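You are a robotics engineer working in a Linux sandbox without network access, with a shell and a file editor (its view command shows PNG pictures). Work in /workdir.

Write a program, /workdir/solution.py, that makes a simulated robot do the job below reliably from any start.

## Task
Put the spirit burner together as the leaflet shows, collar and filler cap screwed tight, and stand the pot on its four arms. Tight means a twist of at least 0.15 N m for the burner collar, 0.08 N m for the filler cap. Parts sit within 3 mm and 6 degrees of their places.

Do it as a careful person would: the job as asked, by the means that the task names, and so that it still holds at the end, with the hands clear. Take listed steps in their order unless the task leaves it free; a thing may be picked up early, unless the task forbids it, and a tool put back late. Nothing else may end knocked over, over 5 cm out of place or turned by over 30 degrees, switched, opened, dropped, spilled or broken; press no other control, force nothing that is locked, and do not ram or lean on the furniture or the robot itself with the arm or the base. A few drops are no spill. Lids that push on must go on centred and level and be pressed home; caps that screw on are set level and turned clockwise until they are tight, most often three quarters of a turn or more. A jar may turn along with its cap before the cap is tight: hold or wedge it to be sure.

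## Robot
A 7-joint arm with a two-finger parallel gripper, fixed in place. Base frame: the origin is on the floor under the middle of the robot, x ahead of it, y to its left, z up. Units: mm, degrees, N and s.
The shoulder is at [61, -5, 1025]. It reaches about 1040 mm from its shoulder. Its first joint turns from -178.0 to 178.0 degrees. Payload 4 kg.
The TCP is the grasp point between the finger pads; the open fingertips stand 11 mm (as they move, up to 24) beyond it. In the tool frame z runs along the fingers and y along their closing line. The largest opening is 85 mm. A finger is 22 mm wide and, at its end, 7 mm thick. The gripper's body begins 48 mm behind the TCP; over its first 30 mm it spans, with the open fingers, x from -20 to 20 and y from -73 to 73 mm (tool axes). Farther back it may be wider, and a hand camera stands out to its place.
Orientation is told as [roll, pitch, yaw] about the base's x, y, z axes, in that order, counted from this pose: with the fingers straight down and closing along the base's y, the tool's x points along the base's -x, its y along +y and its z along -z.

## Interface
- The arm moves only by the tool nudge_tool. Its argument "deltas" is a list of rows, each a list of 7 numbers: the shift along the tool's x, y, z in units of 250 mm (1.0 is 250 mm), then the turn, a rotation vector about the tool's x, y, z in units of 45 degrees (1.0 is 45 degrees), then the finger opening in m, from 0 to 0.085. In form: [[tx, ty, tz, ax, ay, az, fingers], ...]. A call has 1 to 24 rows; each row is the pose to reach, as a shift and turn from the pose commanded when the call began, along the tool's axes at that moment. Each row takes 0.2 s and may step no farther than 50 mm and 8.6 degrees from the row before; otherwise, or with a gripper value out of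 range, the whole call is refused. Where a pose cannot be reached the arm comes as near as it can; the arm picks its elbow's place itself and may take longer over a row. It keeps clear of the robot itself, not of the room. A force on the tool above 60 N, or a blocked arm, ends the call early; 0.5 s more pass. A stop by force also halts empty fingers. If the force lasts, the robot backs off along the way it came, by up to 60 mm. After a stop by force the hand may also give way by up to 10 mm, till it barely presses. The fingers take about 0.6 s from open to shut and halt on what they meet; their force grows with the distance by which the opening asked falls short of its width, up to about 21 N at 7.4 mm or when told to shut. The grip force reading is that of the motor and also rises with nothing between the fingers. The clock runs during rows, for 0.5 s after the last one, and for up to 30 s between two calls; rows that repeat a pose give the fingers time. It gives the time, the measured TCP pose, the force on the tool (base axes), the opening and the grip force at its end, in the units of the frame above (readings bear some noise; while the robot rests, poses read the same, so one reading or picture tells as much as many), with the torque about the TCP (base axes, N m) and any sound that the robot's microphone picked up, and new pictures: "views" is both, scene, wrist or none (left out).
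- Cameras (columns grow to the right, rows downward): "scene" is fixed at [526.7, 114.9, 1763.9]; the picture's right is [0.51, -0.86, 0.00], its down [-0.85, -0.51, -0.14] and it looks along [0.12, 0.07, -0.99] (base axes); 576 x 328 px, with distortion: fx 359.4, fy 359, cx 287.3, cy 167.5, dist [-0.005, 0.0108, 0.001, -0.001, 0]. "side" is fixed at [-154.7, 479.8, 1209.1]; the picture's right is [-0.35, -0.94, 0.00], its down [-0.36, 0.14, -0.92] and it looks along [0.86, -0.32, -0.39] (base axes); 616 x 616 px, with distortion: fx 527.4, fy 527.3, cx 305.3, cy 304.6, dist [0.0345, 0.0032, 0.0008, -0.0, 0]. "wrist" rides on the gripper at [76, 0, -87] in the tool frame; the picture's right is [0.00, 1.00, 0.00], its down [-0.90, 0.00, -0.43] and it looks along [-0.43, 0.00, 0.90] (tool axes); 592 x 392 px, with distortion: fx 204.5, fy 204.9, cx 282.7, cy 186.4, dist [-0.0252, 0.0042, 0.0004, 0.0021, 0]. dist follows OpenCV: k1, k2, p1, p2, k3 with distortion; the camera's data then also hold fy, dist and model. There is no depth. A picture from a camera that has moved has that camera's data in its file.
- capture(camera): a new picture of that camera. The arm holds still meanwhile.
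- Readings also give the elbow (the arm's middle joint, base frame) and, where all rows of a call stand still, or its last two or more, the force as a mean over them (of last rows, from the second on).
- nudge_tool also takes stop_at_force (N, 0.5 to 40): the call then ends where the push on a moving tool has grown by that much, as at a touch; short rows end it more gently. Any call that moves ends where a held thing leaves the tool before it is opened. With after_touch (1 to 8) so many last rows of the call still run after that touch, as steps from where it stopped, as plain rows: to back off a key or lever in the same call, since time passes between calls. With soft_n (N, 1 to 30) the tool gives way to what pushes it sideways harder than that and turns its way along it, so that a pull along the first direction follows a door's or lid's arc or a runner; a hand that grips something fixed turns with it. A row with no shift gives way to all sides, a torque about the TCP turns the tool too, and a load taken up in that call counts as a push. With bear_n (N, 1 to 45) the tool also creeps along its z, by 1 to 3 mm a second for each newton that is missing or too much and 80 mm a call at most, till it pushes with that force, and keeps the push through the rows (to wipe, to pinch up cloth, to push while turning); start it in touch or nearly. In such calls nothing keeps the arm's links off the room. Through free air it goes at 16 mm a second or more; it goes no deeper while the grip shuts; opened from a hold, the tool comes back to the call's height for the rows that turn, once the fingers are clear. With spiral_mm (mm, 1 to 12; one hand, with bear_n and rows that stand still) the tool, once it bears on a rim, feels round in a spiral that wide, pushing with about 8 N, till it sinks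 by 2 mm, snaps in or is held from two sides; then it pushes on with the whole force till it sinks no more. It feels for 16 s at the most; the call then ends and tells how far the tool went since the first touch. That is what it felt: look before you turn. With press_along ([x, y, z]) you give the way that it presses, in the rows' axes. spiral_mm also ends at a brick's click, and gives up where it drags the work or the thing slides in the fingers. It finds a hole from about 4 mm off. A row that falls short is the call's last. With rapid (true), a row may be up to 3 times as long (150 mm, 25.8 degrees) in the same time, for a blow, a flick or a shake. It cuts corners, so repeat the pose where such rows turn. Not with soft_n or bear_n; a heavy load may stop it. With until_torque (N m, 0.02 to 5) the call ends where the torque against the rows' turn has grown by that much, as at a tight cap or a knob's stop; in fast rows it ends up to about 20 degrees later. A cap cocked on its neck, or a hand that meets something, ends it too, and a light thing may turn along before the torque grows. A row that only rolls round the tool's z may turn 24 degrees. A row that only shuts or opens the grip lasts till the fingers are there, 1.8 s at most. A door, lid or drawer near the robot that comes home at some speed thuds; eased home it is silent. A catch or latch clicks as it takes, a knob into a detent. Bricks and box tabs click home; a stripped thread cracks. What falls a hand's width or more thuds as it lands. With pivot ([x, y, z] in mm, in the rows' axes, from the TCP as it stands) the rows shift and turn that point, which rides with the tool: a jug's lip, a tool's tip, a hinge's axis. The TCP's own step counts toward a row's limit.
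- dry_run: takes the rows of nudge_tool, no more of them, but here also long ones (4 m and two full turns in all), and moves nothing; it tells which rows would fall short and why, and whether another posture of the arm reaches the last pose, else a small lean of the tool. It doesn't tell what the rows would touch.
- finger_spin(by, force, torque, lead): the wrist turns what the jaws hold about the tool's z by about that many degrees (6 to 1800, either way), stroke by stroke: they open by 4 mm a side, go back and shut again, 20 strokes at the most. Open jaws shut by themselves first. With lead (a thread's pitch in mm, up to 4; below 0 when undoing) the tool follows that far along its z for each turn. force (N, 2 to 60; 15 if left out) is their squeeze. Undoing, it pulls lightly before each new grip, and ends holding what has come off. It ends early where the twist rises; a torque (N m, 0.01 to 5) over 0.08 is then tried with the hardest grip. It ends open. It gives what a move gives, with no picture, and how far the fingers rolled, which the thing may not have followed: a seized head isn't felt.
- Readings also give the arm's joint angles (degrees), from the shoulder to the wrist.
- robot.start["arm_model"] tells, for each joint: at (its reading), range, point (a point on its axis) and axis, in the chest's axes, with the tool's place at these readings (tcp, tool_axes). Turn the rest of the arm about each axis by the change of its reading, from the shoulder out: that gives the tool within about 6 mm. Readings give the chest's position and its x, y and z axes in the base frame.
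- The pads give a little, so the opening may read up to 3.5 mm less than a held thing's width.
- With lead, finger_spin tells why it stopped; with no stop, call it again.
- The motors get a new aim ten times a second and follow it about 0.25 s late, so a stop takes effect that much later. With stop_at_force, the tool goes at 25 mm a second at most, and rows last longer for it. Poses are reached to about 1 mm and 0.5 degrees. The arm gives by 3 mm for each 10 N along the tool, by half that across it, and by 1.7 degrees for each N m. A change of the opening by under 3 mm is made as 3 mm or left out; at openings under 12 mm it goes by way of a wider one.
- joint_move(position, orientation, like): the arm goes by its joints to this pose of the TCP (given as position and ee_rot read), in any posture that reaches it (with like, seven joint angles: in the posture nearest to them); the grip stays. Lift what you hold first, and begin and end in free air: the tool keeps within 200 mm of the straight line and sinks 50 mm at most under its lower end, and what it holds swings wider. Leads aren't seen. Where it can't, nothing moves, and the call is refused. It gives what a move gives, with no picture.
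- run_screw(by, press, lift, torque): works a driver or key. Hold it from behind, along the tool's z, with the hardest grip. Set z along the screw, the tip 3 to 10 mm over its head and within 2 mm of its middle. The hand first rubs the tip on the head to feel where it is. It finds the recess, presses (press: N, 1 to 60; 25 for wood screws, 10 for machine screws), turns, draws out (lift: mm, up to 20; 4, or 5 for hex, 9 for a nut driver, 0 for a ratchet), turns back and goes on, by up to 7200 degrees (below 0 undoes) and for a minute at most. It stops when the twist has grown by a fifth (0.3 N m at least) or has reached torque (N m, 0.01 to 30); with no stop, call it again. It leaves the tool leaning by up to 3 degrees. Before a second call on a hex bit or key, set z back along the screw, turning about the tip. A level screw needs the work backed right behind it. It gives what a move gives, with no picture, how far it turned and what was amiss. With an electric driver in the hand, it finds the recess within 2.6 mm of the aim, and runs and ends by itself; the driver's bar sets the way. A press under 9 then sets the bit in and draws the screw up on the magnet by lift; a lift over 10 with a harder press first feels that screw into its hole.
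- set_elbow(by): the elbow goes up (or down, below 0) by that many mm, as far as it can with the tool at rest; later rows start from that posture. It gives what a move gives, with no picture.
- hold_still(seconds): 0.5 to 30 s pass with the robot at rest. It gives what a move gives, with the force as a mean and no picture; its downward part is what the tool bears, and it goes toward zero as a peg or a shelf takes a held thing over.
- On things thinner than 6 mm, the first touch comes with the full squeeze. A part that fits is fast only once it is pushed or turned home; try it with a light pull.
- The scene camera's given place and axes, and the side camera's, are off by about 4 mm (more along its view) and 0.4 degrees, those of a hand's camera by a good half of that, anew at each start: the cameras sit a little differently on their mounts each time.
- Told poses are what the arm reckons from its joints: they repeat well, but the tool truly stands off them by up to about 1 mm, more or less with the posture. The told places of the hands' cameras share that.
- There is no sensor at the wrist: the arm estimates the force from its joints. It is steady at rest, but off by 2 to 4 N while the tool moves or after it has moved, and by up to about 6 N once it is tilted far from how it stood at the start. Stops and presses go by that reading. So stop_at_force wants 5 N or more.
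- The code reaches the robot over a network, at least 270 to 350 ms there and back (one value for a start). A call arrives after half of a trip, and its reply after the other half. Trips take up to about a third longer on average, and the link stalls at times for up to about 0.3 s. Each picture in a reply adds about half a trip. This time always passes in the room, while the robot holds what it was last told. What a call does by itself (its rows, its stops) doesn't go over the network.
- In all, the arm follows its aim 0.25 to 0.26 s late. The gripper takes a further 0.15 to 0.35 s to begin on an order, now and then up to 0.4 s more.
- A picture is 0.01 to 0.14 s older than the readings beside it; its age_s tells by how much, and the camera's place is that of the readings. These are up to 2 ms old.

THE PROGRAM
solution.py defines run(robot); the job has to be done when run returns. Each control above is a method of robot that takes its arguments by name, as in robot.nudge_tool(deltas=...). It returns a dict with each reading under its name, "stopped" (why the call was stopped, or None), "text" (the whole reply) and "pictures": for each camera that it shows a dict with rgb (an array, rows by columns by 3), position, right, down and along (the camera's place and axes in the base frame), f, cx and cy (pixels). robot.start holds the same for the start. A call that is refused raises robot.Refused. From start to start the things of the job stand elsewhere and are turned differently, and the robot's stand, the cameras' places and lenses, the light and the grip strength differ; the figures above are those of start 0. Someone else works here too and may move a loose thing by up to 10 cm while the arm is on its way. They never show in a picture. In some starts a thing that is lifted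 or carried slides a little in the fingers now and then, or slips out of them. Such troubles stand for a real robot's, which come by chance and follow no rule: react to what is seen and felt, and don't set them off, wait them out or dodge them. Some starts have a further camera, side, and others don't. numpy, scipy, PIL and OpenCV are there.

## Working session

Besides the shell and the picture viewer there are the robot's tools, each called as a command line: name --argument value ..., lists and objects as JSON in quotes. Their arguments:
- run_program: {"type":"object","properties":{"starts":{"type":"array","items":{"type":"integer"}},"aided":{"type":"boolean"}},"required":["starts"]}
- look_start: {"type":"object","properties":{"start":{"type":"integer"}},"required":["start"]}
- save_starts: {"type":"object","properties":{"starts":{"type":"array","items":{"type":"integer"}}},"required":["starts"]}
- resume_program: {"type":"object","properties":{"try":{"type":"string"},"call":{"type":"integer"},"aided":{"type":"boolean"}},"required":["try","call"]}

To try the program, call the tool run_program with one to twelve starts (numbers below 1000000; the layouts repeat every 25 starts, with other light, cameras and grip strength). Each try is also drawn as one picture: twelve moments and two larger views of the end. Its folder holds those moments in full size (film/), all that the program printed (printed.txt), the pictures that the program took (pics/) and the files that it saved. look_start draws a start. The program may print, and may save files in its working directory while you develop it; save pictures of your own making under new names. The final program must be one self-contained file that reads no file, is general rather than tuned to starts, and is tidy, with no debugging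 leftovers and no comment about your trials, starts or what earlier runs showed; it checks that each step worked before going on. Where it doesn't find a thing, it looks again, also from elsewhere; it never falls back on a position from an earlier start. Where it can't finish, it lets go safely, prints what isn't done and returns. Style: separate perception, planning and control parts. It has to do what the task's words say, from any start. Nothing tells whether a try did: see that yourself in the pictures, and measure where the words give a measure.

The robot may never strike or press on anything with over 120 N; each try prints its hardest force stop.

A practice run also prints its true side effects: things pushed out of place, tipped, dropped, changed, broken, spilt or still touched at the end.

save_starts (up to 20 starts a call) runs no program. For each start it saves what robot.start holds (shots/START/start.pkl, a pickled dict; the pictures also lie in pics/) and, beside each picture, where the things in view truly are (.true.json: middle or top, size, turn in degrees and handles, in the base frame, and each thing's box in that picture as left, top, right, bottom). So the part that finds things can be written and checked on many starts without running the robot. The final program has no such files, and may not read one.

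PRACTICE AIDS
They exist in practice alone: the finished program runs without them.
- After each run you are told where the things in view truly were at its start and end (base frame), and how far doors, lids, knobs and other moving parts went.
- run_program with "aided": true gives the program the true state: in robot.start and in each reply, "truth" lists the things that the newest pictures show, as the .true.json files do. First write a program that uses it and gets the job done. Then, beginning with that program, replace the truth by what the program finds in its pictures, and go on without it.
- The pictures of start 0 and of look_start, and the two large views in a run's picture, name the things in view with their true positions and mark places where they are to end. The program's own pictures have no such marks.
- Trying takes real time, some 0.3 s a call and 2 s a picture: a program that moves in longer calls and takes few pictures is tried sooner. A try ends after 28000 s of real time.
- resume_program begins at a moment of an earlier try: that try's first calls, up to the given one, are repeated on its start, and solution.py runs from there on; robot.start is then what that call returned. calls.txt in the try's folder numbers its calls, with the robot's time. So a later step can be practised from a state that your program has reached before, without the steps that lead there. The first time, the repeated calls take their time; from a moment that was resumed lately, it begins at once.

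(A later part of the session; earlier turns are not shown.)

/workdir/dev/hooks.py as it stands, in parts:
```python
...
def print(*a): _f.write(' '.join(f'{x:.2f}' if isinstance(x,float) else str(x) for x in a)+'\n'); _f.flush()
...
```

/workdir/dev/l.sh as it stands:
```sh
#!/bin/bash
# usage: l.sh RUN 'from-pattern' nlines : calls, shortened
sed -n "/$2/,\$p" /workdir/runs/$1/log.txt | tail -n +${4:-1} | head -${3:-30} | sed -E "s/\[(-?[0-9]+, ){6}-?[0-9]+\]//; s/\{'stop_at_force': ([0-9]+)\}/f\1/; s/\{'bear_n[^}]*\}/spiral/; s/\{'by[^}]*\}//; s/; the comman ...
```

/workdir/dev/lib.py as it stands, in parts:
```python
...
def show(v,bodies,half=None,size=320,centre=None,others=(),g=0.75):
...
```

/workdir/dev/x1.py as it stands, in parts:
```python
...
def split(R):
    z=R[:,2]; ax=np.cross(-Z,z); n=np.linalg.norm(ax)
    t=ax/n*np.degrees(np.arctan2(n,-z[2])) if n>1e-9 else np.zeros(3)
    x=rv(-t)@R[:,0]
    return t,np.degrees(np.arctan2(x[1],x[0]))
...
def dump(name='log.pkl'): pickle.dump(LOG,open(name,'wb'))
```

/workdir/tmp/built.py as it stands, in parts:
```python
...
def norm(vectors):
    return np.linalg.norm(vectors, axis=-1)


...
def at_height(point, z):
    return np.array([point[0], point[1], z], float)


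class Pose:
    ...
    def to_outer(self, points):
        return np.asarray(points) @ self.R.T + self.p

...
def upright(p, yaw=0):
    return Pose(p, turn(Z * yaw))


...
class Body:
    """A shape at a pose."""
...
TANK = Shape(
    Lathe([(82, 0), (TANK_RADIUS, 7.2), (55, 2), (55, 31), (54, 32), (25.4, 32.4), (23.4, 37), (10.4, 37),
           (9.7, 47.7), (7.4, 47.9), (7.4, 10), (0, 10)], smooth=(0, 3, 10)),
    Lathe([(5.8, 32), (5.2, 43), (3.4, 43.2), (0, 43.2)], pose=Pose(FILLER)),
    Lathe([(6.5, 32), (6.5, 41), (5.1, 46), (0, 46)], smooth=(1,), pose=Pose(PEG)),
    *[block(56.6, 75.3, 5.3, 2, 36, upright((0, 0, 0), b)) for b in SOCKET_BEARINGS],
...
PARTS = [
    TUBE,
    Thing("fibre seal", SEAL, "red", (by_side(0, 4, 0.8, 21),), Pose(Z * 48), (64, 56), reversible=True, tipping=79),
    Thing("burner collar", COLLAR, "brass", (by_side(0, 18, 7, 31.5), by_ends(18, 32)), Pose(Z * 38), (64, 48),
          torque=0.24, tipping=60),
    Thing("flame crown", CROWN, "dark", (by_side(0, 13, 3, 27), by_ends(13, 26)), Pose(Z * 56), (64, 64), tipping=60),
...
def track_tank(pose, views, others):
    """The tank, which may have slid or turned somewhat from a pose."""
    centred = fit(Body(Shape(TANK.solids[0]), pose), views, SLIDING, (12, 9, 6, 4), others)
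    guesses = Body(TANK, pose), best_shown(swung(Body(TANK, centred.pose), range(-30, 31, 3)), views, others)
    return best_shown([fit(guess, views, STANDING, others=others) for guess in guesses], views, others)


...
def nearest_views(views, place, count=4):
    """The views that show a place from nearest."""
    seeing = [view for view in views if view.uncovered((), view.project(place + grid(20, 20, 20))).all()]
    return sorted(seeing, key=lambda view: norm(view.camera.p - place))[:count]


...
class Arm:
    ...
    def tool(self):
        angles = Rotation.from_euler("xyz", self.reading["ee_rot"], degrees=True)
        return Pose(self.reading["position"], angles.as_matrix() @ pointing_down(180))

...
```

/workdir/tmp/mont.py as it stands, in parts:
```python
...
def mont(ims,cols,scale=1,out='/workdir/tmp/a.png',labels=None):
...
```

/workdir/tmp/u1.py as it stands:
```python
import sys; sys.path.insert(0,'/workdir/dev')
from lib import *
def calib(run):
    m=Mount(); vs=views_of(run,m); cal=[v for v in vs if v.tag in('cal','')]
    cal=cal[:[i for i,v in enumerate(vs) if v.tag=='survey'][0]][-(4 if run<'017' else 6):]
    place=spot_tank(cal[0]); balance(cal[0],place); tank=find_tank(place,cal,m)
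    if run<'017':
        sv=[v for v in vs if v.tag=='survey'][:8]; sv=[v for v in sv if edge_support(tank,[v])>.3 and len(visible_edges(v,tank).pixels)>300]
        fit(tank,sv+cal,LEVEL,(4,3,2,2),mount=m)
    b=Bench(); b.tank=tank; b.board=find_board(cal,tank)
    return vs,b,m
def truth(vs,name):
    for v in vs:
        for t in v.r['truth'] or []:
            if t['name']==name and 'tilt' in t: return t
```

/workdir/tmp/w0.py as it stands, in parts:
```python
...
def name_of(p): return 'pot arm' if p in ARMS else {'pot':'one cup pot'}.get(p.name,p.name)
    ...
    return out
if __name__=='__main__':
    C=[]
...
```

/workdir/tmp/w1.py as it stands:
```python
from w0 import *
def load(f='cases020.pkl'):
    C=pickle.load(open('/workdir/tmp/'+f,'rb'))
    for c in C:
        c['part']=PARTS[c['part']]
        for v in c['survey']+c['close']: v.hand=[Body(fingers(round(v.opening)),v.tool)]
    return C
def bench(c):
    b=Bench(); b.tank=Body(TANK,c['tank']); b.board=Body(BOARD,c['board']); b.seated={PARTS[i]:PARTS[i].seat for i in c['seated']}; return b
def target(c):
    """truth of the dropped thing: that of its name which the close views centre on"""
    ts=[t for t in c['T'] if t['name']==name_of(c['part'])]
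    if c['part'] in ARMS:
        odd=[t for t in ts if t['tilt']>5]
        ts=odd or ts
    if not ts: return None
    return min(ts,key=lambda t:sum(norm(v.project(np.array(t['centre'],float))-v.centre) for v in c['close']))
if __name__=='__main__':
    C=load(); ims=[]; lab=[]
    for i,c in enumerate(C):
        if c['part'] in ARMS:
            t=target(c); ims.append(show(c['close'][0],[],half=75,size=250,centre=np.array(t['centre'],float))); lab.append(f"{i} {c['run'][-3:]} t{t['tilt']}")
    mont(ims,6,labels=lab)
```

View /workdir/runs/021_start193/film.png

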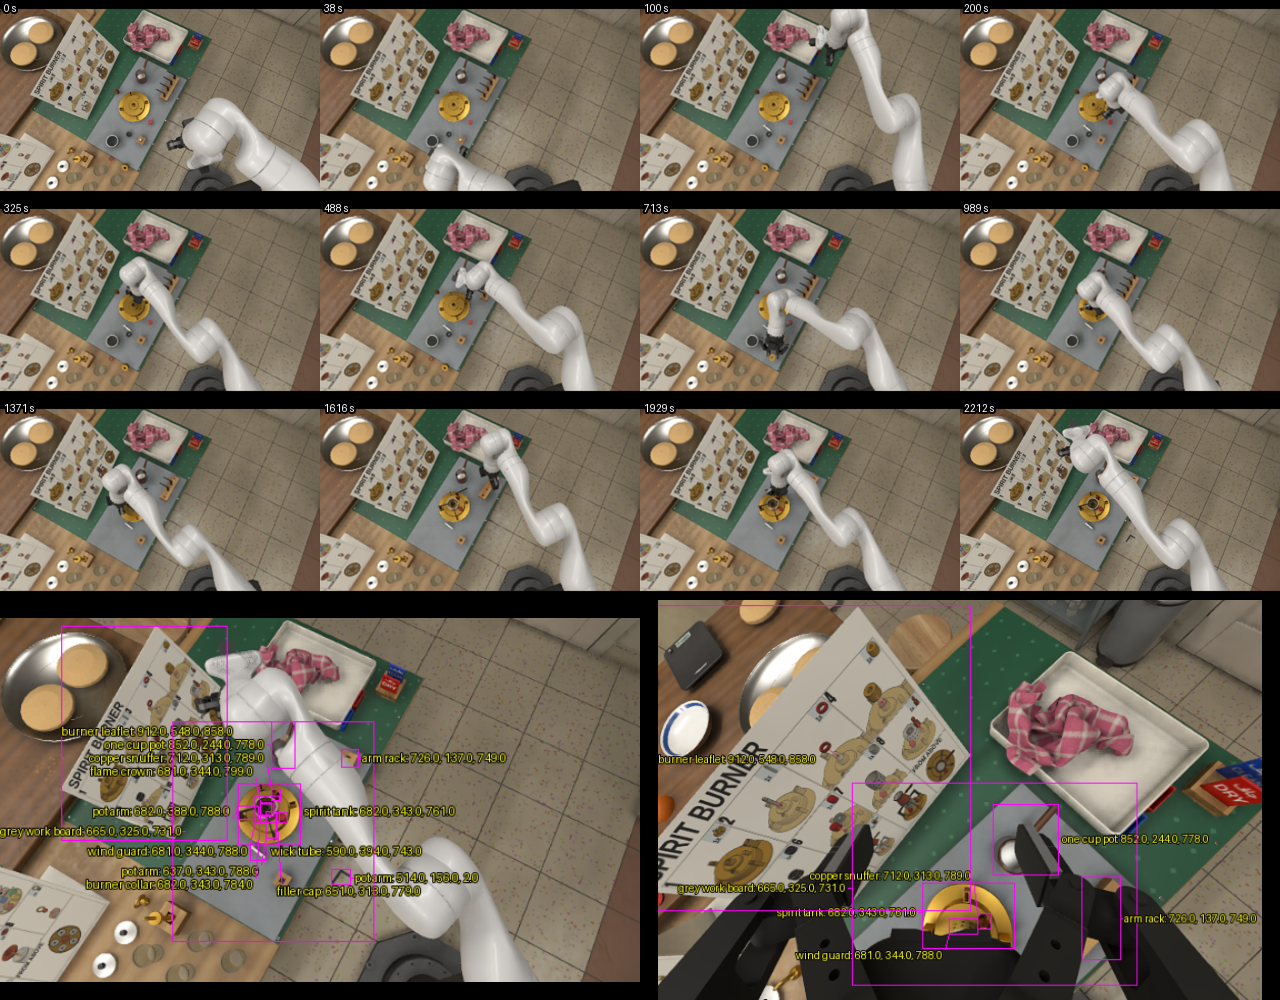

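```bash
cd /workdir && dev/l.sh 021_start193 'grip slot' 34 1 210; echo; grep -n 'FOUND pot arm\|grip \|hand truth\|down \|SPIRAL\|=====\|SITS\|^pot\|SLID' runs/021_start172/log.txt | sed -n '/DROP\|pot arm 3/,$p' | cut -c1-110 | head -90
```

```text
 grip slot [10.94 . 76.04] 170.00 4 18
 #382 1572s 11 [583.4 456.9 804.6] [.9 48.8 -59.8] F [-.2 .1 .1] [-.14 .17 .26] w 18.30 .10 pic234
 still [ .24 -.09 -. ] .93
 #383 1574s 8 f8 [570.7 478.4 782.8] [.9 48.7 -59.7] F [-.7 -1.4 .9] [.03 -.13 .26] w 18.30 .00 
 #384 1576s 3 [570.8 478.4 783.1] [.9 48.7 -59.7] F [-.65 -1.49 .97] [.04 -.13 .26] w 3.90 18.80 
 #385 1578s 5 [570.5 478.6 813.3] [.9 48.7 -59.7] F [-.3 -.4 .4] [-.1 -.04 .17] w 3.90 18.80 
 #386 1583s 19 [685.3 177.9 850.9] [-.3 -8.0 -135.0] F [-.3 -.3 .9] [.13 -.05 .27] w 3.90 18.20 pic235
 hand truth err [ .3 -.7 . ] tilt 2/2
 #387 1584s 4 f7 [685.1 178.3 842.8] [-.3 -8.0 -134.9] F [-1.0 -1.1 .2] [.4 -.09 .32] w 3.90 17.70 
 #388 1587s 20 f7 [685.0 178.0 838.3] [-.1 -7.9 -135.4] F [-.9 -.4 1.7] [.08 -.2 .29] w 3.90 18.50 STOP stopped in row 8 force; the commanded pose now lies on the row's line as far along as the tool got 
 down [-.28 -.85 20.12]
 #389 1604s 3 spiral [688.8 176.7 833.8] [-.3 -7.4 -135.3] F [-1.69 -.57 7.66] [.55 -.04 .21] w 3.90 18.50 the tool went since the first touch: [3.7 -1.3 -4.4]
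 SPIRAL [-3.61 -3.31 15.63]
 #390 1606s 3 [688.7 176.7 833.8] [-.3 -7.3 -135.3] F [-.98 -1.09 -.01] [.38 -.05 .18] w 14.10 .00 heard: thud
 #391 1608s 5 [690.7 178.3 861.9] [.1 -8.1 -135.3] F [-1.2 -.7 .5] [.24 -.2 .21] w 14.10 .00 heard: thud
===== pot arm 1
 #392 1610s 4 [711.1 182.8 868.4] [-.3 -.1 -149.9] F [.0 -.4 .0] [.1 -.05 .31] w 85.20 .00 pic236
 #393 1614s 17 [645.0 186.8 868.5] [-.1 -.2 90.0] F [.0 -.7 .0] [.35 .04 .25] w 85.20 .10 pic237
 #394 1616s 4 [733.3 135.7 868.6] [.0 -.2 90.1] F [-.6 .8 .3] [.07 -.04 .24] w 85.20 .10 pic238
 FOUND pot arm 1 err [ -67.2 -117. 28.9] tilt 5/81 !!! 1.00 .14
 #395 1622s 24 [799.4 38.5 949.7] [9.2 3.7 -109.5] F [-.6 -.1 .7] [.26 -.07 .28] w 85.20 .00 
 #396 1623s 1 [799.4 38.6 949.9] [9.2 3.8 -109.5] F [-.9 -.3 .8] [.29 -.11 .27] w 85.20 .10 pic239
 #397 1626s 5 [674.3 161.9 949.3] [.0 -.1 -109.8] F [-.1 .0 -.1] [.22 -.09 .4] w 85.20 .10 pic240
 #398 1628s 5 [548.5 286.7 948.5] [.1 -.1 -109.7] F [.2 .2 .0] [.15 .23 .45] w 85.20 .00 pic241
 #399 1630s 5 [422.8 411.3 949.6] [.1 -.1 -109.8] F [-.8 -1.1 -.5] [.42 -.01 .4] w 85.20 .10 pic242
 #400 1632s 6 [544.0 577.3 949.3] [-1.4 13.8 -134.9] F [.1 .8 -.7] [.09 .16 .37] w 85.20 .00 pic243
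 #401 1635s 5 [667.7 454.8 949.4] [2.2 13.9 -134.5] F [.1 -.8 .3] [.26 .25 .23] w 85.20 .20 pic244
 #402 1637s 5 [794.0 327.6 948.4] [8.2 20.7 -133.4] F [.8 .2 .2] [.21 .23 .27] w 85.20 .10 pic245
 #403 1639s 5 [919.4 203.6 951.2] [20.7 30.0 -129.4] F [.2 1.2 .5] [.03 .33 .23] w 85.20 .10 pic246
 tank moved [.56 .25 . ] .07 .69
 stock: tube err [ 163.7 -116.6 -.6] tilt 83/90 !!! MISSING ['pot arm 4']
 #404 1672s 10 [685.6 305.0 839.2] [.2 .0 -90.0] F [-.6 .0 .0] [.12 -.05 .39] w 85.20 .10 pic247
 #405 1676s 13 [696.5 227.9 840.8] [.2 -.3 179.9] F [-.4 .2 .5] [.21 -.1 .56] w 85.20 .00 pic248
 #406 1680s 13 [641.5 296.0 840.5] [.1 .2 90.1] F [-.9 -.7 -.5] [.46 -.12 .17] w 85.20 .10 pic249

419:===== pot arm 3
423:   FOUND pot arm 3 err [ 0.3 -0.6 -0.2] tilt 3/3 1.00 0.82
424:   grip seat [ 0.  0. 77.] 180.00 4 18
434:pot arm 3: dropped
435:===== pot arm 4
448:===== pot arm 3
452:   FOUND pot arm 3 err [ 0.1  0.8 -0.8] tilt 3/3 1.00 0.78
453:   grip seat [ 0.  0. 77.] 180.00 4 18
462:   hand truth err [0.7 1.5 0.5] tilt 1/3
467:   hand truth err [ 2.1  7.6 -6.1] tilt 1/29 !!!
471:   down [-3.86 -5.65 22.66]
473:   SPIRAL [-5.   -6.21 21.75]
476:   hand truth err [ 1.4  7.3 -5.5] tilt 0/30 !!!
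480:   down [-2.19 -3.52 22.95]
482:   SPIRAL [-6.39 -7.35 21.55]
484:pot arm 3: it did not go down into its place
485:===== pot arm 3
488:   hand truth err [ 5.5  5.4 -5.9] tilt 2/32 !!!
491:   down [-0.71 -0.46  1.11]
504:===== pot arm 3
508:   FOUND pot arm 3 err [-0.8 -0.4 -0.9] tilt 76/76 0.38 0.76
509:   grip board [-60.85   0.    30.31] 105.00 4 18
516:   hand truth err [ 0.3 -0.3 -0.4] tilt 93/93
521:===== pot arm 3
525:   FOUND pot arm 3 err [-0.4 -0.7 -0.7] tilt 59/59 0.58 0.73
526:   grip seat [-8.77  0.   76.39] 172.00 4 18
534:   hand truth err [0.3 0.  0.1] tilt 1/1
538:   down [-1.22  1.88 23.22]
540:   SPIRAL [-1.04  1.02 23.12]
543:   hand truth err [ 0.4 -0.1  0.2] tilt 1/1
547:   down [-1.7   1.92 23.43]
549:   SPIRAL [-1.5   1.55 23.36]
552:   hand truth err [ 0.1 -0.5  0.1] tilt 0/1
556:   down [-2.11  1.7  23.22]
558:   SPIRAL [-6.45  0.89 22.65]
560:pot arm 3: it did not go down into its place
561:===== pot arm 3
564:   hand truth err [ 0.3 -0.2  0.2] tilt 2/2
567:   down [-0.3  -0.27  0.7 ]
580:===== pot arm 3
584:   FOUND pot arm 3 err [-0.   0.2 -0.2] tilt 3/2 1.00 0.76
585:   grip seat [ 0.  0. 77.] 180.00 4 18
593:   hand truth err [-0.2 -0.4  0.7] tilt 1/1
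597:   down [ 2.82 -1.29 22.88]
599:   SPIRAL [ 2.89 -1.27 22.88]
602:   hand truth err [ 0.3 -0.1  0.2] tilt 0/0
606:   down [ 2.07 -2.5  22.88]
608:   SPIRAL [ 2.58 -1.71 22.77]
611:   hand truth err [-0.6 -0.2 -0.2] tilt 0/1
615:   down [ 2.46 -1.89 22.77]
617:   SPIRAL [-3.24 -7.48 22.37]
619:pot arm 3: it did not go down into its place
620:===== pot arm 3
623:   hand truth err [0.2 0.4 0.6] tilt 2/2
626:   down [-0.41 -0.63  0.65]
639:===== pot arm 3
643:   FOUND pot arm 3 err [-0.1 -0.5 -0.5] tilt 3/3 1.00 0.75
644:   grip seat [ 0.  0. 77.] 180.00 4 18
652:   hand truth err [-0.6  0.1 -0.2] tilt 0/1
656:   down [ 2.25 -1.85 22.4 ]
658:   SPIRAL [ 2.72 -2.29 15.77]
664:   SITS [ 0.38  0.62 -0.27] 2.46 0.73 True
665:===== pot arm 4
669:   FOUND pot arm 4 err [-0.2  0.3  0.2] tilt 8/8 0.37 0.86
670:   grip seat [-13.02  20.    87.48] 172.00 51.80 65.80
677:   hand truth err [-0.6 -0.7  0.4] tilt 0/1
681:   down [0.12 0.16 0.46]
687:   SITS [-0.42  1.03 -0.23] 1.97 0.75 True
688:===== pot
693:   grip board [-19.13   0.    49.76] 157.50 55 69
700:   hand truth err [-0.4 -0.9  0.3] tilt 0/0
705:===== pot
710:   grip seat [-24.45   0.    52.62] 162.00 55 63
718:   hand truth err [1.1 0.2 0.1] tilt 0/0
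722:   down [ 0.24  0.03 -0.09]
728:   SITS [ 0.18  0.1  -0.28] 0.57 0.76 True
```

```bash
cd /workdir && sed -n '453,484p' runs/021_start172/log.txt > tmp/a.txt; sed -E "s/\[(-?[0-9]+, ){6}-?[0-9]+\]//; s/\{'stop_at_force': ([0-9]+)\}/f\1/; s/\{'bear_n[^}]*\}/spiral/; s/; the commanded.*got//; s/nudge //; s/, / /g; s/  */ /g; s/\b0\././g" tmp/a.txt | cut -c1-200; cat > tmp/w13.py <<'E'
from w1 import *
vs,b,m=calib('021_start172')
ims=[];lab=[]
for k,v in enumerate(vs):
    if v.tag=='dock pot arm 3':
        t=[t for t in v.r['truth'] if t['name']=='spirit tank']
        c=v.tool.to_outer(Z*60)
        ims.append(show(v,[],half=70,size=300,centre=c)); lab.append(f"{k} #{v.r['n']}"); print(k,v.r['n'],t and (t[0]['centre'],t[0]['yaw']))
mont(ims[:15],5,labels=lab)
E
cd tmp; python3 w13.py
```

```text
 grip seat [ . . 77.] 180.00 4 18
 #303 1052s 17 [580.9 217.9 851.0] [.1 -3.3 -135.7] F [2.9 .9 -1.2] [-.11 .43 -.04] w 18.10 .00 pic148
 still [-.46 -.6 . ] .92
 #304 1055s 8 f8 [580.4 216.8 818.4] [.2 -3.3 -135.7] F [1.8 .3 -.6] [-.04 .18 .06] w 18.10 .00 
 #305 1057s 3 [580.4 216.8 818.4] [.2 -3.3 -135.7] F [1.8 .37 -.55] [-.07 .15 .04] w 4.10 37.90 
 #306 1059s 5 [580.2 217.1 848.2] [.2 -3.3 -135.7] F [.5 .7 -1.8] [-.02 -.04 -.11] w 4.10 37.90 pic149
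 holder .93 .95
 #307 1061s 6 [592.3 347.2 862.8] [.0 -1.2 -101.7] F [-1.2 -8.3 2.6] [-.67 .16 -.05] w 4.10 37.70 pic150
 #308 1062s 2 [590.8 355.9 862.5] [.0 .6 -101.2] F [-1.0 -4.7 .1] [-.37 -.09 -.11] w 4.10 37.90 pic151
 hand truth err [.7 1.5 .5] tilt 1/3
 tank moved [.95 3.62 . ] -3.70 .26
 #309 1067s 16 [604.7 417.6 967.6] [-2.0 1.7 177.3] F [1.12 .15 -1.22] [.06 .07 -.09] w 4.10 38.10 pic152
 #310 1070s 12 [604.5 417.4 967.1] [1.1 2.0 -102.6] F [1.2 .3 -.5] [.05 .26 -.11] w 4.10 37.30 pic153
 #311 1074s 7 [592.5 364.1 862.9] [.3 .7 -102.7] F [1.8 1.5 2.5] [-.29 .18 -.12] w 4.10 37.20 pic154
 hand truth err [ 2.1 7.6 -6.1] tilt 1/29 !!!
 tank moved [.63 1.07 . ] -.32 .66
 #312 1076s 4 f7 [591.0 363.2 856.5] [.0 -.4 -102.8] F [.2 -3.9 4.4] [-.17 .28 -.08] w 4.10 38.00 
 #313 1078s 23 f7 [591.5 359.0 850.0] [.0 -.9 -103.0] F [-.3 -1.3 .2] [-.25 .3 -.08] w 4.10 38.10 STOP stopped in row 8: the force on the tool changed by as much as was asked 
 down [-3.86 -5.65 22.66]
 #314 1096s 3 spiral [590.4 357.2 849.1] [.2 -.3 -103.0] F [-.46 -2.21 7.28] [.08 -.02 .03] w 4.10 38.20 the tool went since the first touch: [-1.7 -1.7 -.6]
 SPIRAL [-5. -6.21 21.75]
 #315 1098s 4 [590.2 357.2 856.3] [.0 -.6 -103.0] F [1.1 .8 -.6] [-.1 .14 -.03] w 4.10 37.90 
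 #316 1099s 2 [591.1 364.3 862.7] [.0 -.1 -102.7] F [1.1 2.2 -1.2] [-.32 .11 .03] w 4.10 37.90 pic155
 hand truth err [ 1.4 7.3 -5.5] tilt 0/30 !!!
 tank moved [-.59 -.74 -. ] .05 .81
 #317 1101s 4 f7 [591.0 362.2 855.2] [.0 -.2 -102.7] F [-.2 -1.3 .4] [-.32 .06 .03] w 4.10 37.70 
 #318 1103s 22 f7 [591.1 360.3 850.3] [.0 -.4 -102.7] F [-.5 -3.8 1.2] [-.21 .25 -.01] w 4.10 38.00 STOP stopped in row 7: the force on the tool changed by as much as was asked 
 down [-2.19 -3.52 22.95]
 #319 1121s 3 spiral [588.9 353.6 848.9] [.3 .6 -102.3] F [.28 -2.89 7.08] [.33 .18 -.08] w 4.10 38.10 the tool went since the first touch: [-2.5 -7.3 -1.4]
 SPIRAL [-6.39 -7.35 21.55]
 #320 1122s 4 [588.2 350.8 856.8] [.1 .1 -102.4] F [.5 .9 -.2] [-.17 .02 -.05] w 4.10 37.60 
pot arm 3: it did not go down into its place
150 307 ([605.0, 417.0, 761.0], 34.0)
151 308 ([605.0, 427.0, 761.0], 32.0)
152 309 ([605.0, 427.0, 761.0], 32.0)
153 310 ([605.0, 427.0, 761.0], 32.0)
154 311 ([605.0, 427.0, 761.0], 32.0)
155 316 ([606.0, 428.0, 761.0], 32.0)
156 322 ([606.0, 428.0, 761.0], 32.0)
174 355 ([606.0, 428.0, 761.0], 32.0)
175 360 ([607.0, 429.0, 761.0], 33.0)
176 365 ([607.0, 429.0, 761.0], 33.0)
177 371 ([608.0, 429.0, 761.0], 33.0)
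191 391 ([608.0, 429.0, 761.0], 33.0)
192 396 ([607.0, 429.0, 761.0], 33.0)
193 401 ([606.0, 429.0, 761.0], 32.0)
194 407 ([606.0, 430.0, 761.0], 32.0)
208 427 ([606.0, 430.0, 761.0], 32.0)
```

View /workdir/tmp/a.png

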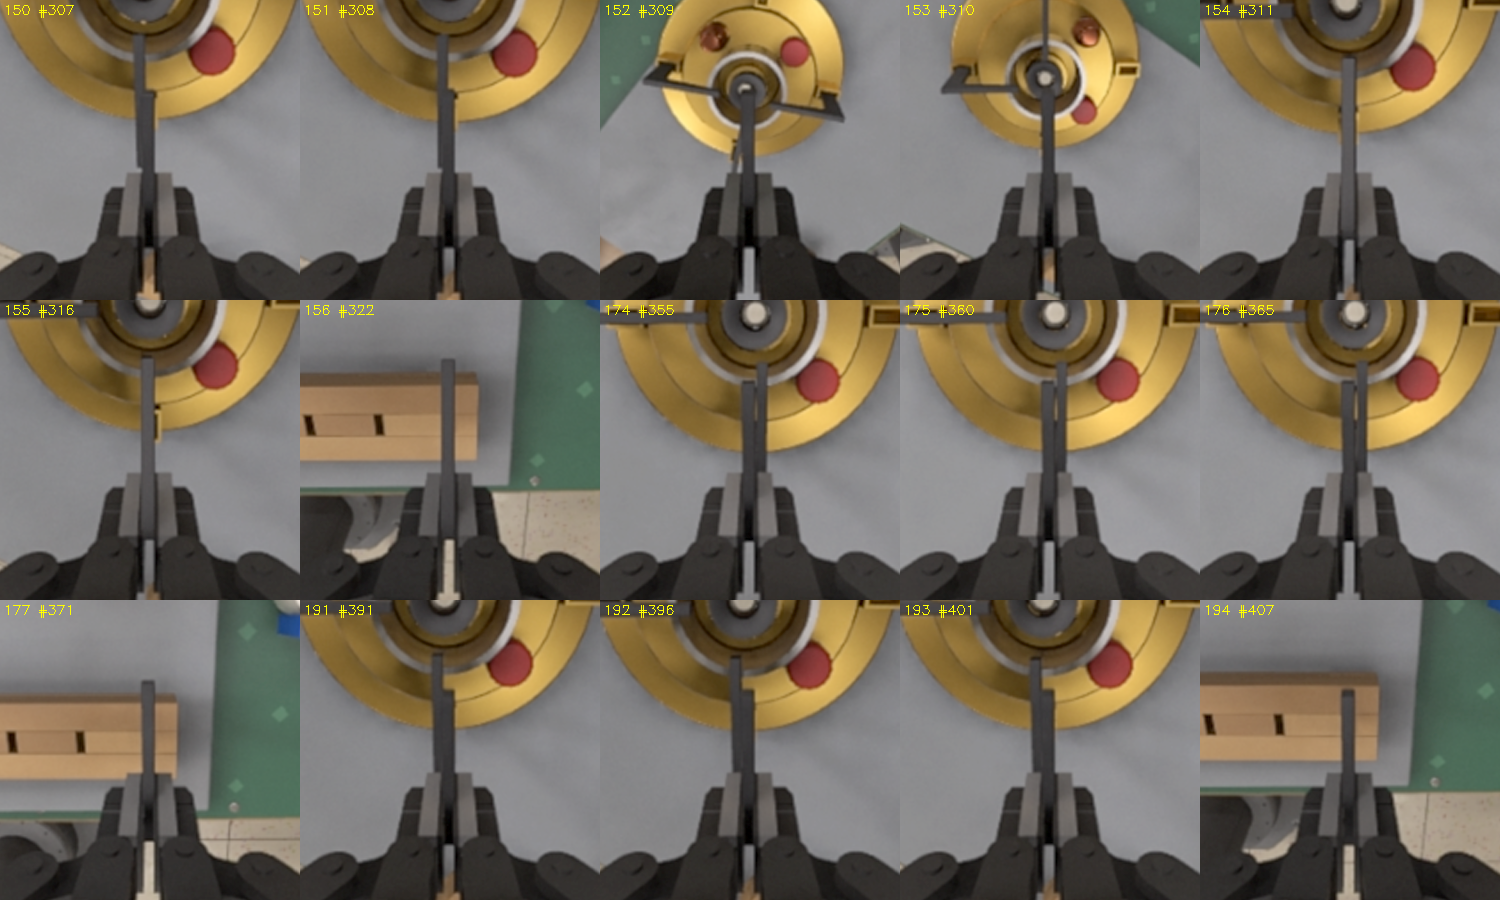

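```bash
cd /workdir && for s in 173 193; do echo == $s; sed -n '1,/===== fibre/p' runs/021_start$s/log.txt | grep -E 'FOUND|grip |^wick|stock|still|hand truth|LIES' | cut -c1-120; done; echo; grep -E 'FOUND wind|stock.*guard' runs/021_start189/log.txt | cut -c1-130|head -12;  grep -E 'FOUND pot arm 2|stock' runs/021_start177/log.txt | tail -11| cut -c1-130
```

```text
== 173
   stock:  MISSING []
   FOUND wick tube err [-0.4 -0.4 -0.2] tilt 1/0 1.00 0.79
   grip seat [ 0.   0.  59.5] 180.00 12 26
   still [-0.35 -0.33  0.  ] 0.73
wick tube: dropped
wick tube: it does not sit in its place
   stock: tube err [  75.9 -168.9  -36.2] tilt 180/0 !!! MISSING []
LIES wick tube [-53.47 -47.99  61.18] 0 err [  75.9 -168.9  -36.2] tilt 180/0 !!!
   FOUND wick tube err [  75.1 -167.8  -21.6] tilt 178/0 !!! 0.34 0.56
   grip board [12.25  0.   -3.56] 22.50 12 26
   still [ 0.47 -0.82 -0.  ] 0.22
wick tube: it is no longer there
   stock: tube err [ 156.3 -249.6  -36.2] tilt 180/0 !!! MISSING []
   FOUND wick tube err [ 162.1 -263.6  -45.5] tilt 115/0 !!! 0.33 0.18
   stock: tube err [ 126.2 -219.3  -36.2] tilt 180/0 !!! MISSING []
   FOUND wick tube err [ 147.2 -235.   -41.3] tilt 77/0 !!! 0.33 0.32
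   stock: tube err [  75.8 -168.6  -36.2] tilt 180/0 !!! MISSING []
   FOUND wick tube err [  75.2 -168.1  -15.7] tilt 178/0 !!! 0.35 0.46
   stock: tube err [ 384.3 -122.5  -63.7] tilt 92/0 !!! MISSING []
   FOUND wick tube err [ 369.  -142.1  -68.7] tilt 91/0 !!! 0.31 0.22
   stock: tube err [  77.  -170.2  -36.2] tilt 180/0 !!! MISSING []
   FOUND wick tube err [  75.5 -168.   -15.5] tilt 178/0 !!! 0.36 0.54
   grip board [-22.63   0.     3.37] 45.00 12 26
   still [-1.4   1.81 -0.  ] 0.62
   hand truth err [-51.4 -57.5 -28.6] tilt 95/0 !!!
   FOUND wick tube err [-60.  -43.1 -58.8] tilt 91/0 !!! 0.55 0.66
   grip board [ 0.   25.   20.53] 90.00 50 64
   still [ 0.21 -0.2  -0.  ] 0.76
wick tube: the fingers did not close on it
   stock: tube err [-30.3 -88.9 -59.5] tilt 94/0 !!! MISSING []
   FOUND wick tube err [-30.6 -88.1 -59.5] tilt 92/0 !!! 0.48 0.64
   grip board [  0.   -25.    20.53] 90.00 50 64
   still [-0.2  -0.36 -0.  ] 0.70
wick tube: the fingers did not close on it
   stock: tube err [-56.4 -38.5 -59.6] tilt 96/0 !!! MISSING []
   FOUND wick tube err [-56.2 -38.8 -59.6] tilt 91/0 !!! 0.45 0.65
   grip board [ 0.   25.   20.53] 90.00 50 64
   still [-0.3  -0.29 -0.  ] 0.72
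wick tube: the fingers did not close on it
   stock: tube err [ -3.6 -86.1 -59.6] tilt 91/0 !!! MISSING []
   FOUND wick tube err [ -2.5 -85.6 -59.6] tilt 95/0 !!! 0.43 0.49
wick tube: there is no room to grip it
== 193
   stock:  MISSING []
   FOUND wick tube err [ 0.4 -0.9 -0.2] tilt 1/0 1.00 0.71
   grip seat [ 0.   0.  59.5] 180.00 12 26
   still [ 0.19 -0.35  0.  ] 0.66
wick tube: dropped
wick tube: it does not sit in its place
   stock: tube err [-30.1  -2.6  18.1] tilt 148/90 !!! MISSING []
LIES wick tube [-115.81  -25.81    6.45] 90 err [-30.1  -2.6  18.1] tilt 148/90 !!!
   FOUND wick tube err [-21.   -2.1   0.2] tilt 91/90 !!! 0.39 0.39
   stock: tube err [ 106.  -228.9   18.5] tilt 0/90 !!! MISSING []
   FOUND wick tube err [ 104.  -228.1   30.9] tilt 177/90 !!! 0.32 0.50
   stock: tube err [ 159.1 -283.3   37.1] tilt 4/90 !!! MISSING []
   FOUND wick tube err [ 158.3 -281.1   49.9] tilt 178/90 !!! 0.35 0.58
   grip board [12.25  0.   -3.56] 22.50 12 26
   still [ 0.45 -1.12  0.  ] 0.26
wick tube: it is no longer there
   stock: tube err [ 121.  -243.5   28.6] tilt 35/90 !!! MISSING []
   FOUND wick tube err [ 131.6 -257.5   42.6] tilt 178/90 !!! 0.32 0.31
   stock: tube err [ 185.5 -309.2   40.6] tilt 175/90 !!! MISSING []
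   FOUND wick tube err [ 183.1 -307.9   41.7] tilt 178/90 !!! 0.42 0.27
   stock: tube err [126.1 180.6  -9.9] tilt 77/90 !!! MISSING []
   FOUND wick tube err [127.7 180.6 -10.9] tilt 85/90 !!! 0.36 0.46
   stock: tube err [ 264.2 -165.3   25.8] tilt 179/90 !!! MISSING []
   FOUND wick tube err [ 248.7 -174.     9.9] tilt 117/90 !!! 0.35 0.08
   stock: tube err [-20.6  -1.   -0.4] tilt 93/90 !!! MISSING []
   FOUND wick tube err [-20.7  -1.1  -0.5] tilt 96/90 !!! 0.42 0.29

   FOUND wind guard err [-0.5  0.7  0.3] tilt 0/0 0.64 0.86
   stock: guard err [  73.6 -371.3    0.7] tilt 82/90 !!! MISSING []
   FOUND wind guard err [  59.4 -357.9    0.1] tilt 84/90 !!! 0.39 0.28
   stock: guard err [-263.1  -95.4  -10.8] tilt 36/90 !!! MISSING []
   FOUND wind guard err [-281.9 -114.2   -7.6] tilt 26/90 !!! 0.43 0.18
   stock: guard err [-238.1 -117.2   -4. ] tilt 32/90 !!! MISSING []
   FOUND wind guard err [-240.4 -138.   -16.4] tilt 86/90 !!! 0.28 0.23
   stock: guard err [18.6 -6.9  6.1] tilt 63/90 !!! MISSING []
   FOUND wind guard err [ 0.1  2.1 -0.3] tilt 29/90 0.47 0.29
   stock: guard err [ 3.9 -7.9 -9.7] tilt 0/90 !!! MISSING []
   FOUND wind guard err [-1.  -6.2 -9.7] tilt 0/90 !!! 0.41 0.19
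   stock:  MISSING ['wind guard']
   stock:  MISSING []
   FOUND pot arm 2 err [-1.1  0.4 -0.9] tilt 4/3 1.00 0.82
   stock: 2 err [172.1 -16.4 -30.5] tilt 101/3 !!! MISSING []
   FOUND pot arm 2 err [ 218.1 -138.2  -31.6] tilt 37/2 !!! 0.23 0.30
   stock: 2 err [ 187.9 -163.9  -27.6] tilt 144/2 !!! MISSING []
   FOUND pot arm 2 err [ 207.  -156.2  -32.6] tilt 87/2 !!! 0.12 0.46
   stock: 2 err [ 221.1 -135.6  -30.7] tilt 146/2 !!! MISSING []
   FOUND pot arm 2 err [ 267.3 -145.6  -54.8] tilt 95/2 !!! 0.22 0.27
   stock: 2 err [-231.8   58.9  -26.6] tilt 37/2 !!! MISSING []
   FOUND pot arm 2 err [-262.4   62.2  -36.7] tilt 36/2 !!! 0.23 0.20
   stock:  MISSING ['pot arm 2']
```

```bash
cd /workdir/tmp && cat > w14.py <<'E'
from w0 import *
# every survey of a run after the first, with the truth seen in it and the close views that follow
def cases(run):
    vs,b0,m=calib(run); out=[]
    groups=[(k,list(g)) for k,g in itertools.groupby(vs,lambda v:v.tag)]
    for i,(k,g) in enumerate(groups):
        if k!='survey': continue
        nxt=groups[i+1] if i+1<len(groups) else ('',[])
        sv=g[-8:]; close=nxt[1][:3] if nxt[0].startswith(('locate','lies')) else []
        T=[]
        for v in (sv+close)[::-1]:
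            for t in v.r['truth'] or []:
                if 'tilt' in t and all(t['name']!=u['name'] or norm(np.array(t['centre'])-u['centre'])>6 for u in T): T.append(t)
        tk=[t for _,gg in groups[:i+1] for v in gg for t in v.r['truth'] or [] if t['name']=='spirit tank'][-1]
        tank=Body(TANK,upright(at_height(tk['centre'],b0.tank.pose.p[2]),tk['yaw'])); tank=track_tank(tank.pose,nearest_views(sv,tank.middle),[])
        seated=[j for j,p in enumerate(PARTS) if any(t['name']==name_of(p) and norm(Body(p.shape,tank.pose@p.seat).middle-t['centre'])<5 for t in T)]
        last=max([j for j in seated if j<7] or [-1]); 
        name=nxt[0].split(' ',1)[1] if close else 'pot'
        out.append(dict(run=run,part=[p.name for p in PARTS].index(name),survey=sv,close=close,T=T,tank=tank.pose,board=b0.board.pose,seated=seated,k=i))
    return out
if __name__=='__main__':
    C=[]
    for s in sys.argv[2:]: C+=cases(sys.argv[1]+'_start'+s)
    for c in C:
        for v in c['survey']+c['close']:
            v.__dict__.pop('raw',None); v.hand=None; v.r=None
    pickle.dump(C,open(f'cases{sys.argv[1]}.pkl','wb'))
    for i,c in enumerate(C): print(i,c['run'][-3:],PARTS[c['part']].name,c['seated'],end=' | ')
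E
python3 w14.py 021 173 193 189 177 184 194
```

```text
0 173 wick tube [] | 1 173 wick tube [] | 2 173 wick tube [] | 3 173 wick tube [] | 4 173 wick tube [] | 5 173 wick tube [] | 6 173 wick tube [] | 7 173 wick tube [] | 8 173 wick tube [] | 9 173 wick tube [] | 10 173 filler cap [1, 2, 3] | 11 173 pot arm 3 [1, 2, 3, 4, 5, 6, 8, 9] | 12 173 pot arm 4 [1, 2, 4, 5, 6, 7, 8, 9] | 13 193 wick tube [] | 14 193 wick tube [] | 15 193 wick tube [] | 16 193 wick tube [] | 17 193 wick tube [] | 18 193 wick tube [] | 19 193 wick tube [] | 20 193 wick tube [] | 21 193 wick tube [] | 22 193 fibre seal [] | 23 193 copper snuffer [1, 2, 3, 4, 5] | 24 193 pot arm 2 [1, 2, 3, 4, 5, 6] | 25 193 pot arm 3 [1, 2, 3, 4, 5, 6, 8] | 26 193 pot arm 1 [1, 2, 3, 4, 5, 6, 8, 9] | 27 193 pot arm 1 [1, 2, 3, 4, 5, 6, 8, 9] | 28 193 pot arm 1 [1, 2, 3, 4, 5, 6, 8, 9] | 29 193 pot arm 1 [1, 2, 3, 4, 5, 6, 8, 9] | 30 193 pot arm 4 [1, 2, 3, 4, 5, 6, 8, 9] | 31 193 pot arm 4 [1, 2, 3, 4, 5, 6, 8, 9] | 32 193 pot arm 4 [1, 2, 3, 4, 5, 6, 8, 9] | 33 189 wick tube [] | 34 189 fibre seal [0] | 35 189 flame crown [0, 1, 2] | 36 189 wind guard [0, 1, 2, 3, 4] | 37 189 wind guard [0, 1, 2, 3, 4] | 38 189 wind guard [0, 1, 2, 3, 4] | 39 189 wind guard [0, 1, 2, 3, 4] | 40 189 wind guard [0, 1, 2, 3, 4] | 41 189 copper snuffer [0, 1, 2, 3, 4] | 42 189 pot arm 3 [0, 1, 2, 3, 4, 6, 7, 8] | 43 189 pot [0, 1, 2, 3, 4, 6, 7, 8, 9, 10] | 44 177 wick tube [] | 45 177 fibre seal [0] | 46 177 burner collar [0, 1] | 47 177 copper snuffer [0, 1, 2, 3, 4, 5] | 48 177 copper snuffer [0, 1, 2, 3, 4, 5] | 49 177 pot arm 3 [0, 1, 2, 3, 4, 5, 6, 7] | 50 177 pot arm 2 [0, 1, 2, 3, 4, 5, 6, 7, 9, 10] | 51 177 pot arm 2 [0, 1, 2, 3, 4, 5, 6, 7, 9, 10] | 52 177 pot arm 2 [0, 1, 2, 3, 4, 5, 6, 7, 9, 10] | 53 177 pot [0, 1, 2, 3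, 4, 5, 6, 7, 9, 10] | 54 184 wick tube [] | 55 184 filler cap [0, 1, 2, 3] | 56 184 copper snuffer [0, 1, 2, 3, 4, 5] | 57 184 copper snuffer [0, 1, 2, 3, 4, 5] | 58 184 pot arm 1 [0, 1, 2, 3, 4, 5] | 59 184 pot arm 3 [0, 1, 2, 3, 4, 5, 7, 8] | 60 194 wick tube [] | 61 194 pot [0, 1, 2, 3, 4] | 62 194 pot arm 2 [0, 1, 2, 3, 4, 5, 6, 7] | 63 194 pot [0, 1, 2, 3, 4, 5, 6, 7, 8, 9, 10] | 
```

```bash
cd /workdir/tmp && cat > w15.py <<'E'
from w1 import *
C=load('cases021.pkl'); ims=[];lab=[]
N={p.name:p for p in PARTS}
def tr(c,name):
    ts=[u for u in c['T'] if u['name']==name_of(N[name])]
    if name.startswith('pot arm'): ts=[u for u in ts if u['tilt']>5]
    return ts[0]
if __name__=='__main__':
  for i,name in [(1,'wick tube'),(14,'wick tube'),(39,'wind guard'),(50,'pot arm 2'),(56,'copper snuffer'),(63,'pot')]:
    c=C[i]; t=tr(c,name); tc=np.array(t['centre'],float); print(i,t)
    vs=nearest_views(c['survey'],tc,3)+[v for v in c['close'] if i in (14,39,56,63)]
    for v in (vs+vs)[:6]: ims.append(show(v,[],half=60,size=250,centre=tc)); lab.append(f'{i}')
  mont(ims,6,labels=lab)
E
python3 w15.py
```

```text
1 {'name': 'wick tube', 'centre': [469.0, 347.0, 798.0], 'size': [12.0, 12.0, 50.0], 'yaw': -56.0, 'tilt': 0, 'foot_top_z': [773.0, 823.0]}
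14 {'name': 'wick tube', 'centre': [582.0, 406.0, 743.0], 'size': [12.0, 12.0, 50.0], 'yaw': 126.0, 'tilt': 90, 'foot_top_z': [735.0, 751.0]}
39 {'name': 'wind guard', 'centre': [570.0, 463.0, 766.0], 'size': [58.0, 58.0, 38.0], 'yaw': -171.0, 'tilt': 90, 'foot_top_z': [726.0, 806.0]}
50 {'name': 'pot arm', 'centre': [557.0, 199.0, 796.0], 'size': [52.0, 4.0, 75.0], 'yaw': 163.0, 'tilt': 90, 'foot_top_z': [772.0, 819.0]}
56 {'name': 'copper snuffer', 'centre': [452.0, 437.0, 757.0], 'size': [21.0, 21.0, 40.0], 'yaw': -71.0, 'tilt': 0, 'foot_top_z': [737.0, 777.0]}
63 {'name': 'one cup pot', 'centre': [743.0, 178.0, 758.0], 'size': [133.0, 62.0, 82.0], 'yaw': 15.0, 'tilt': 93, 'foot_top_z': [712.0, 805.0]}
```

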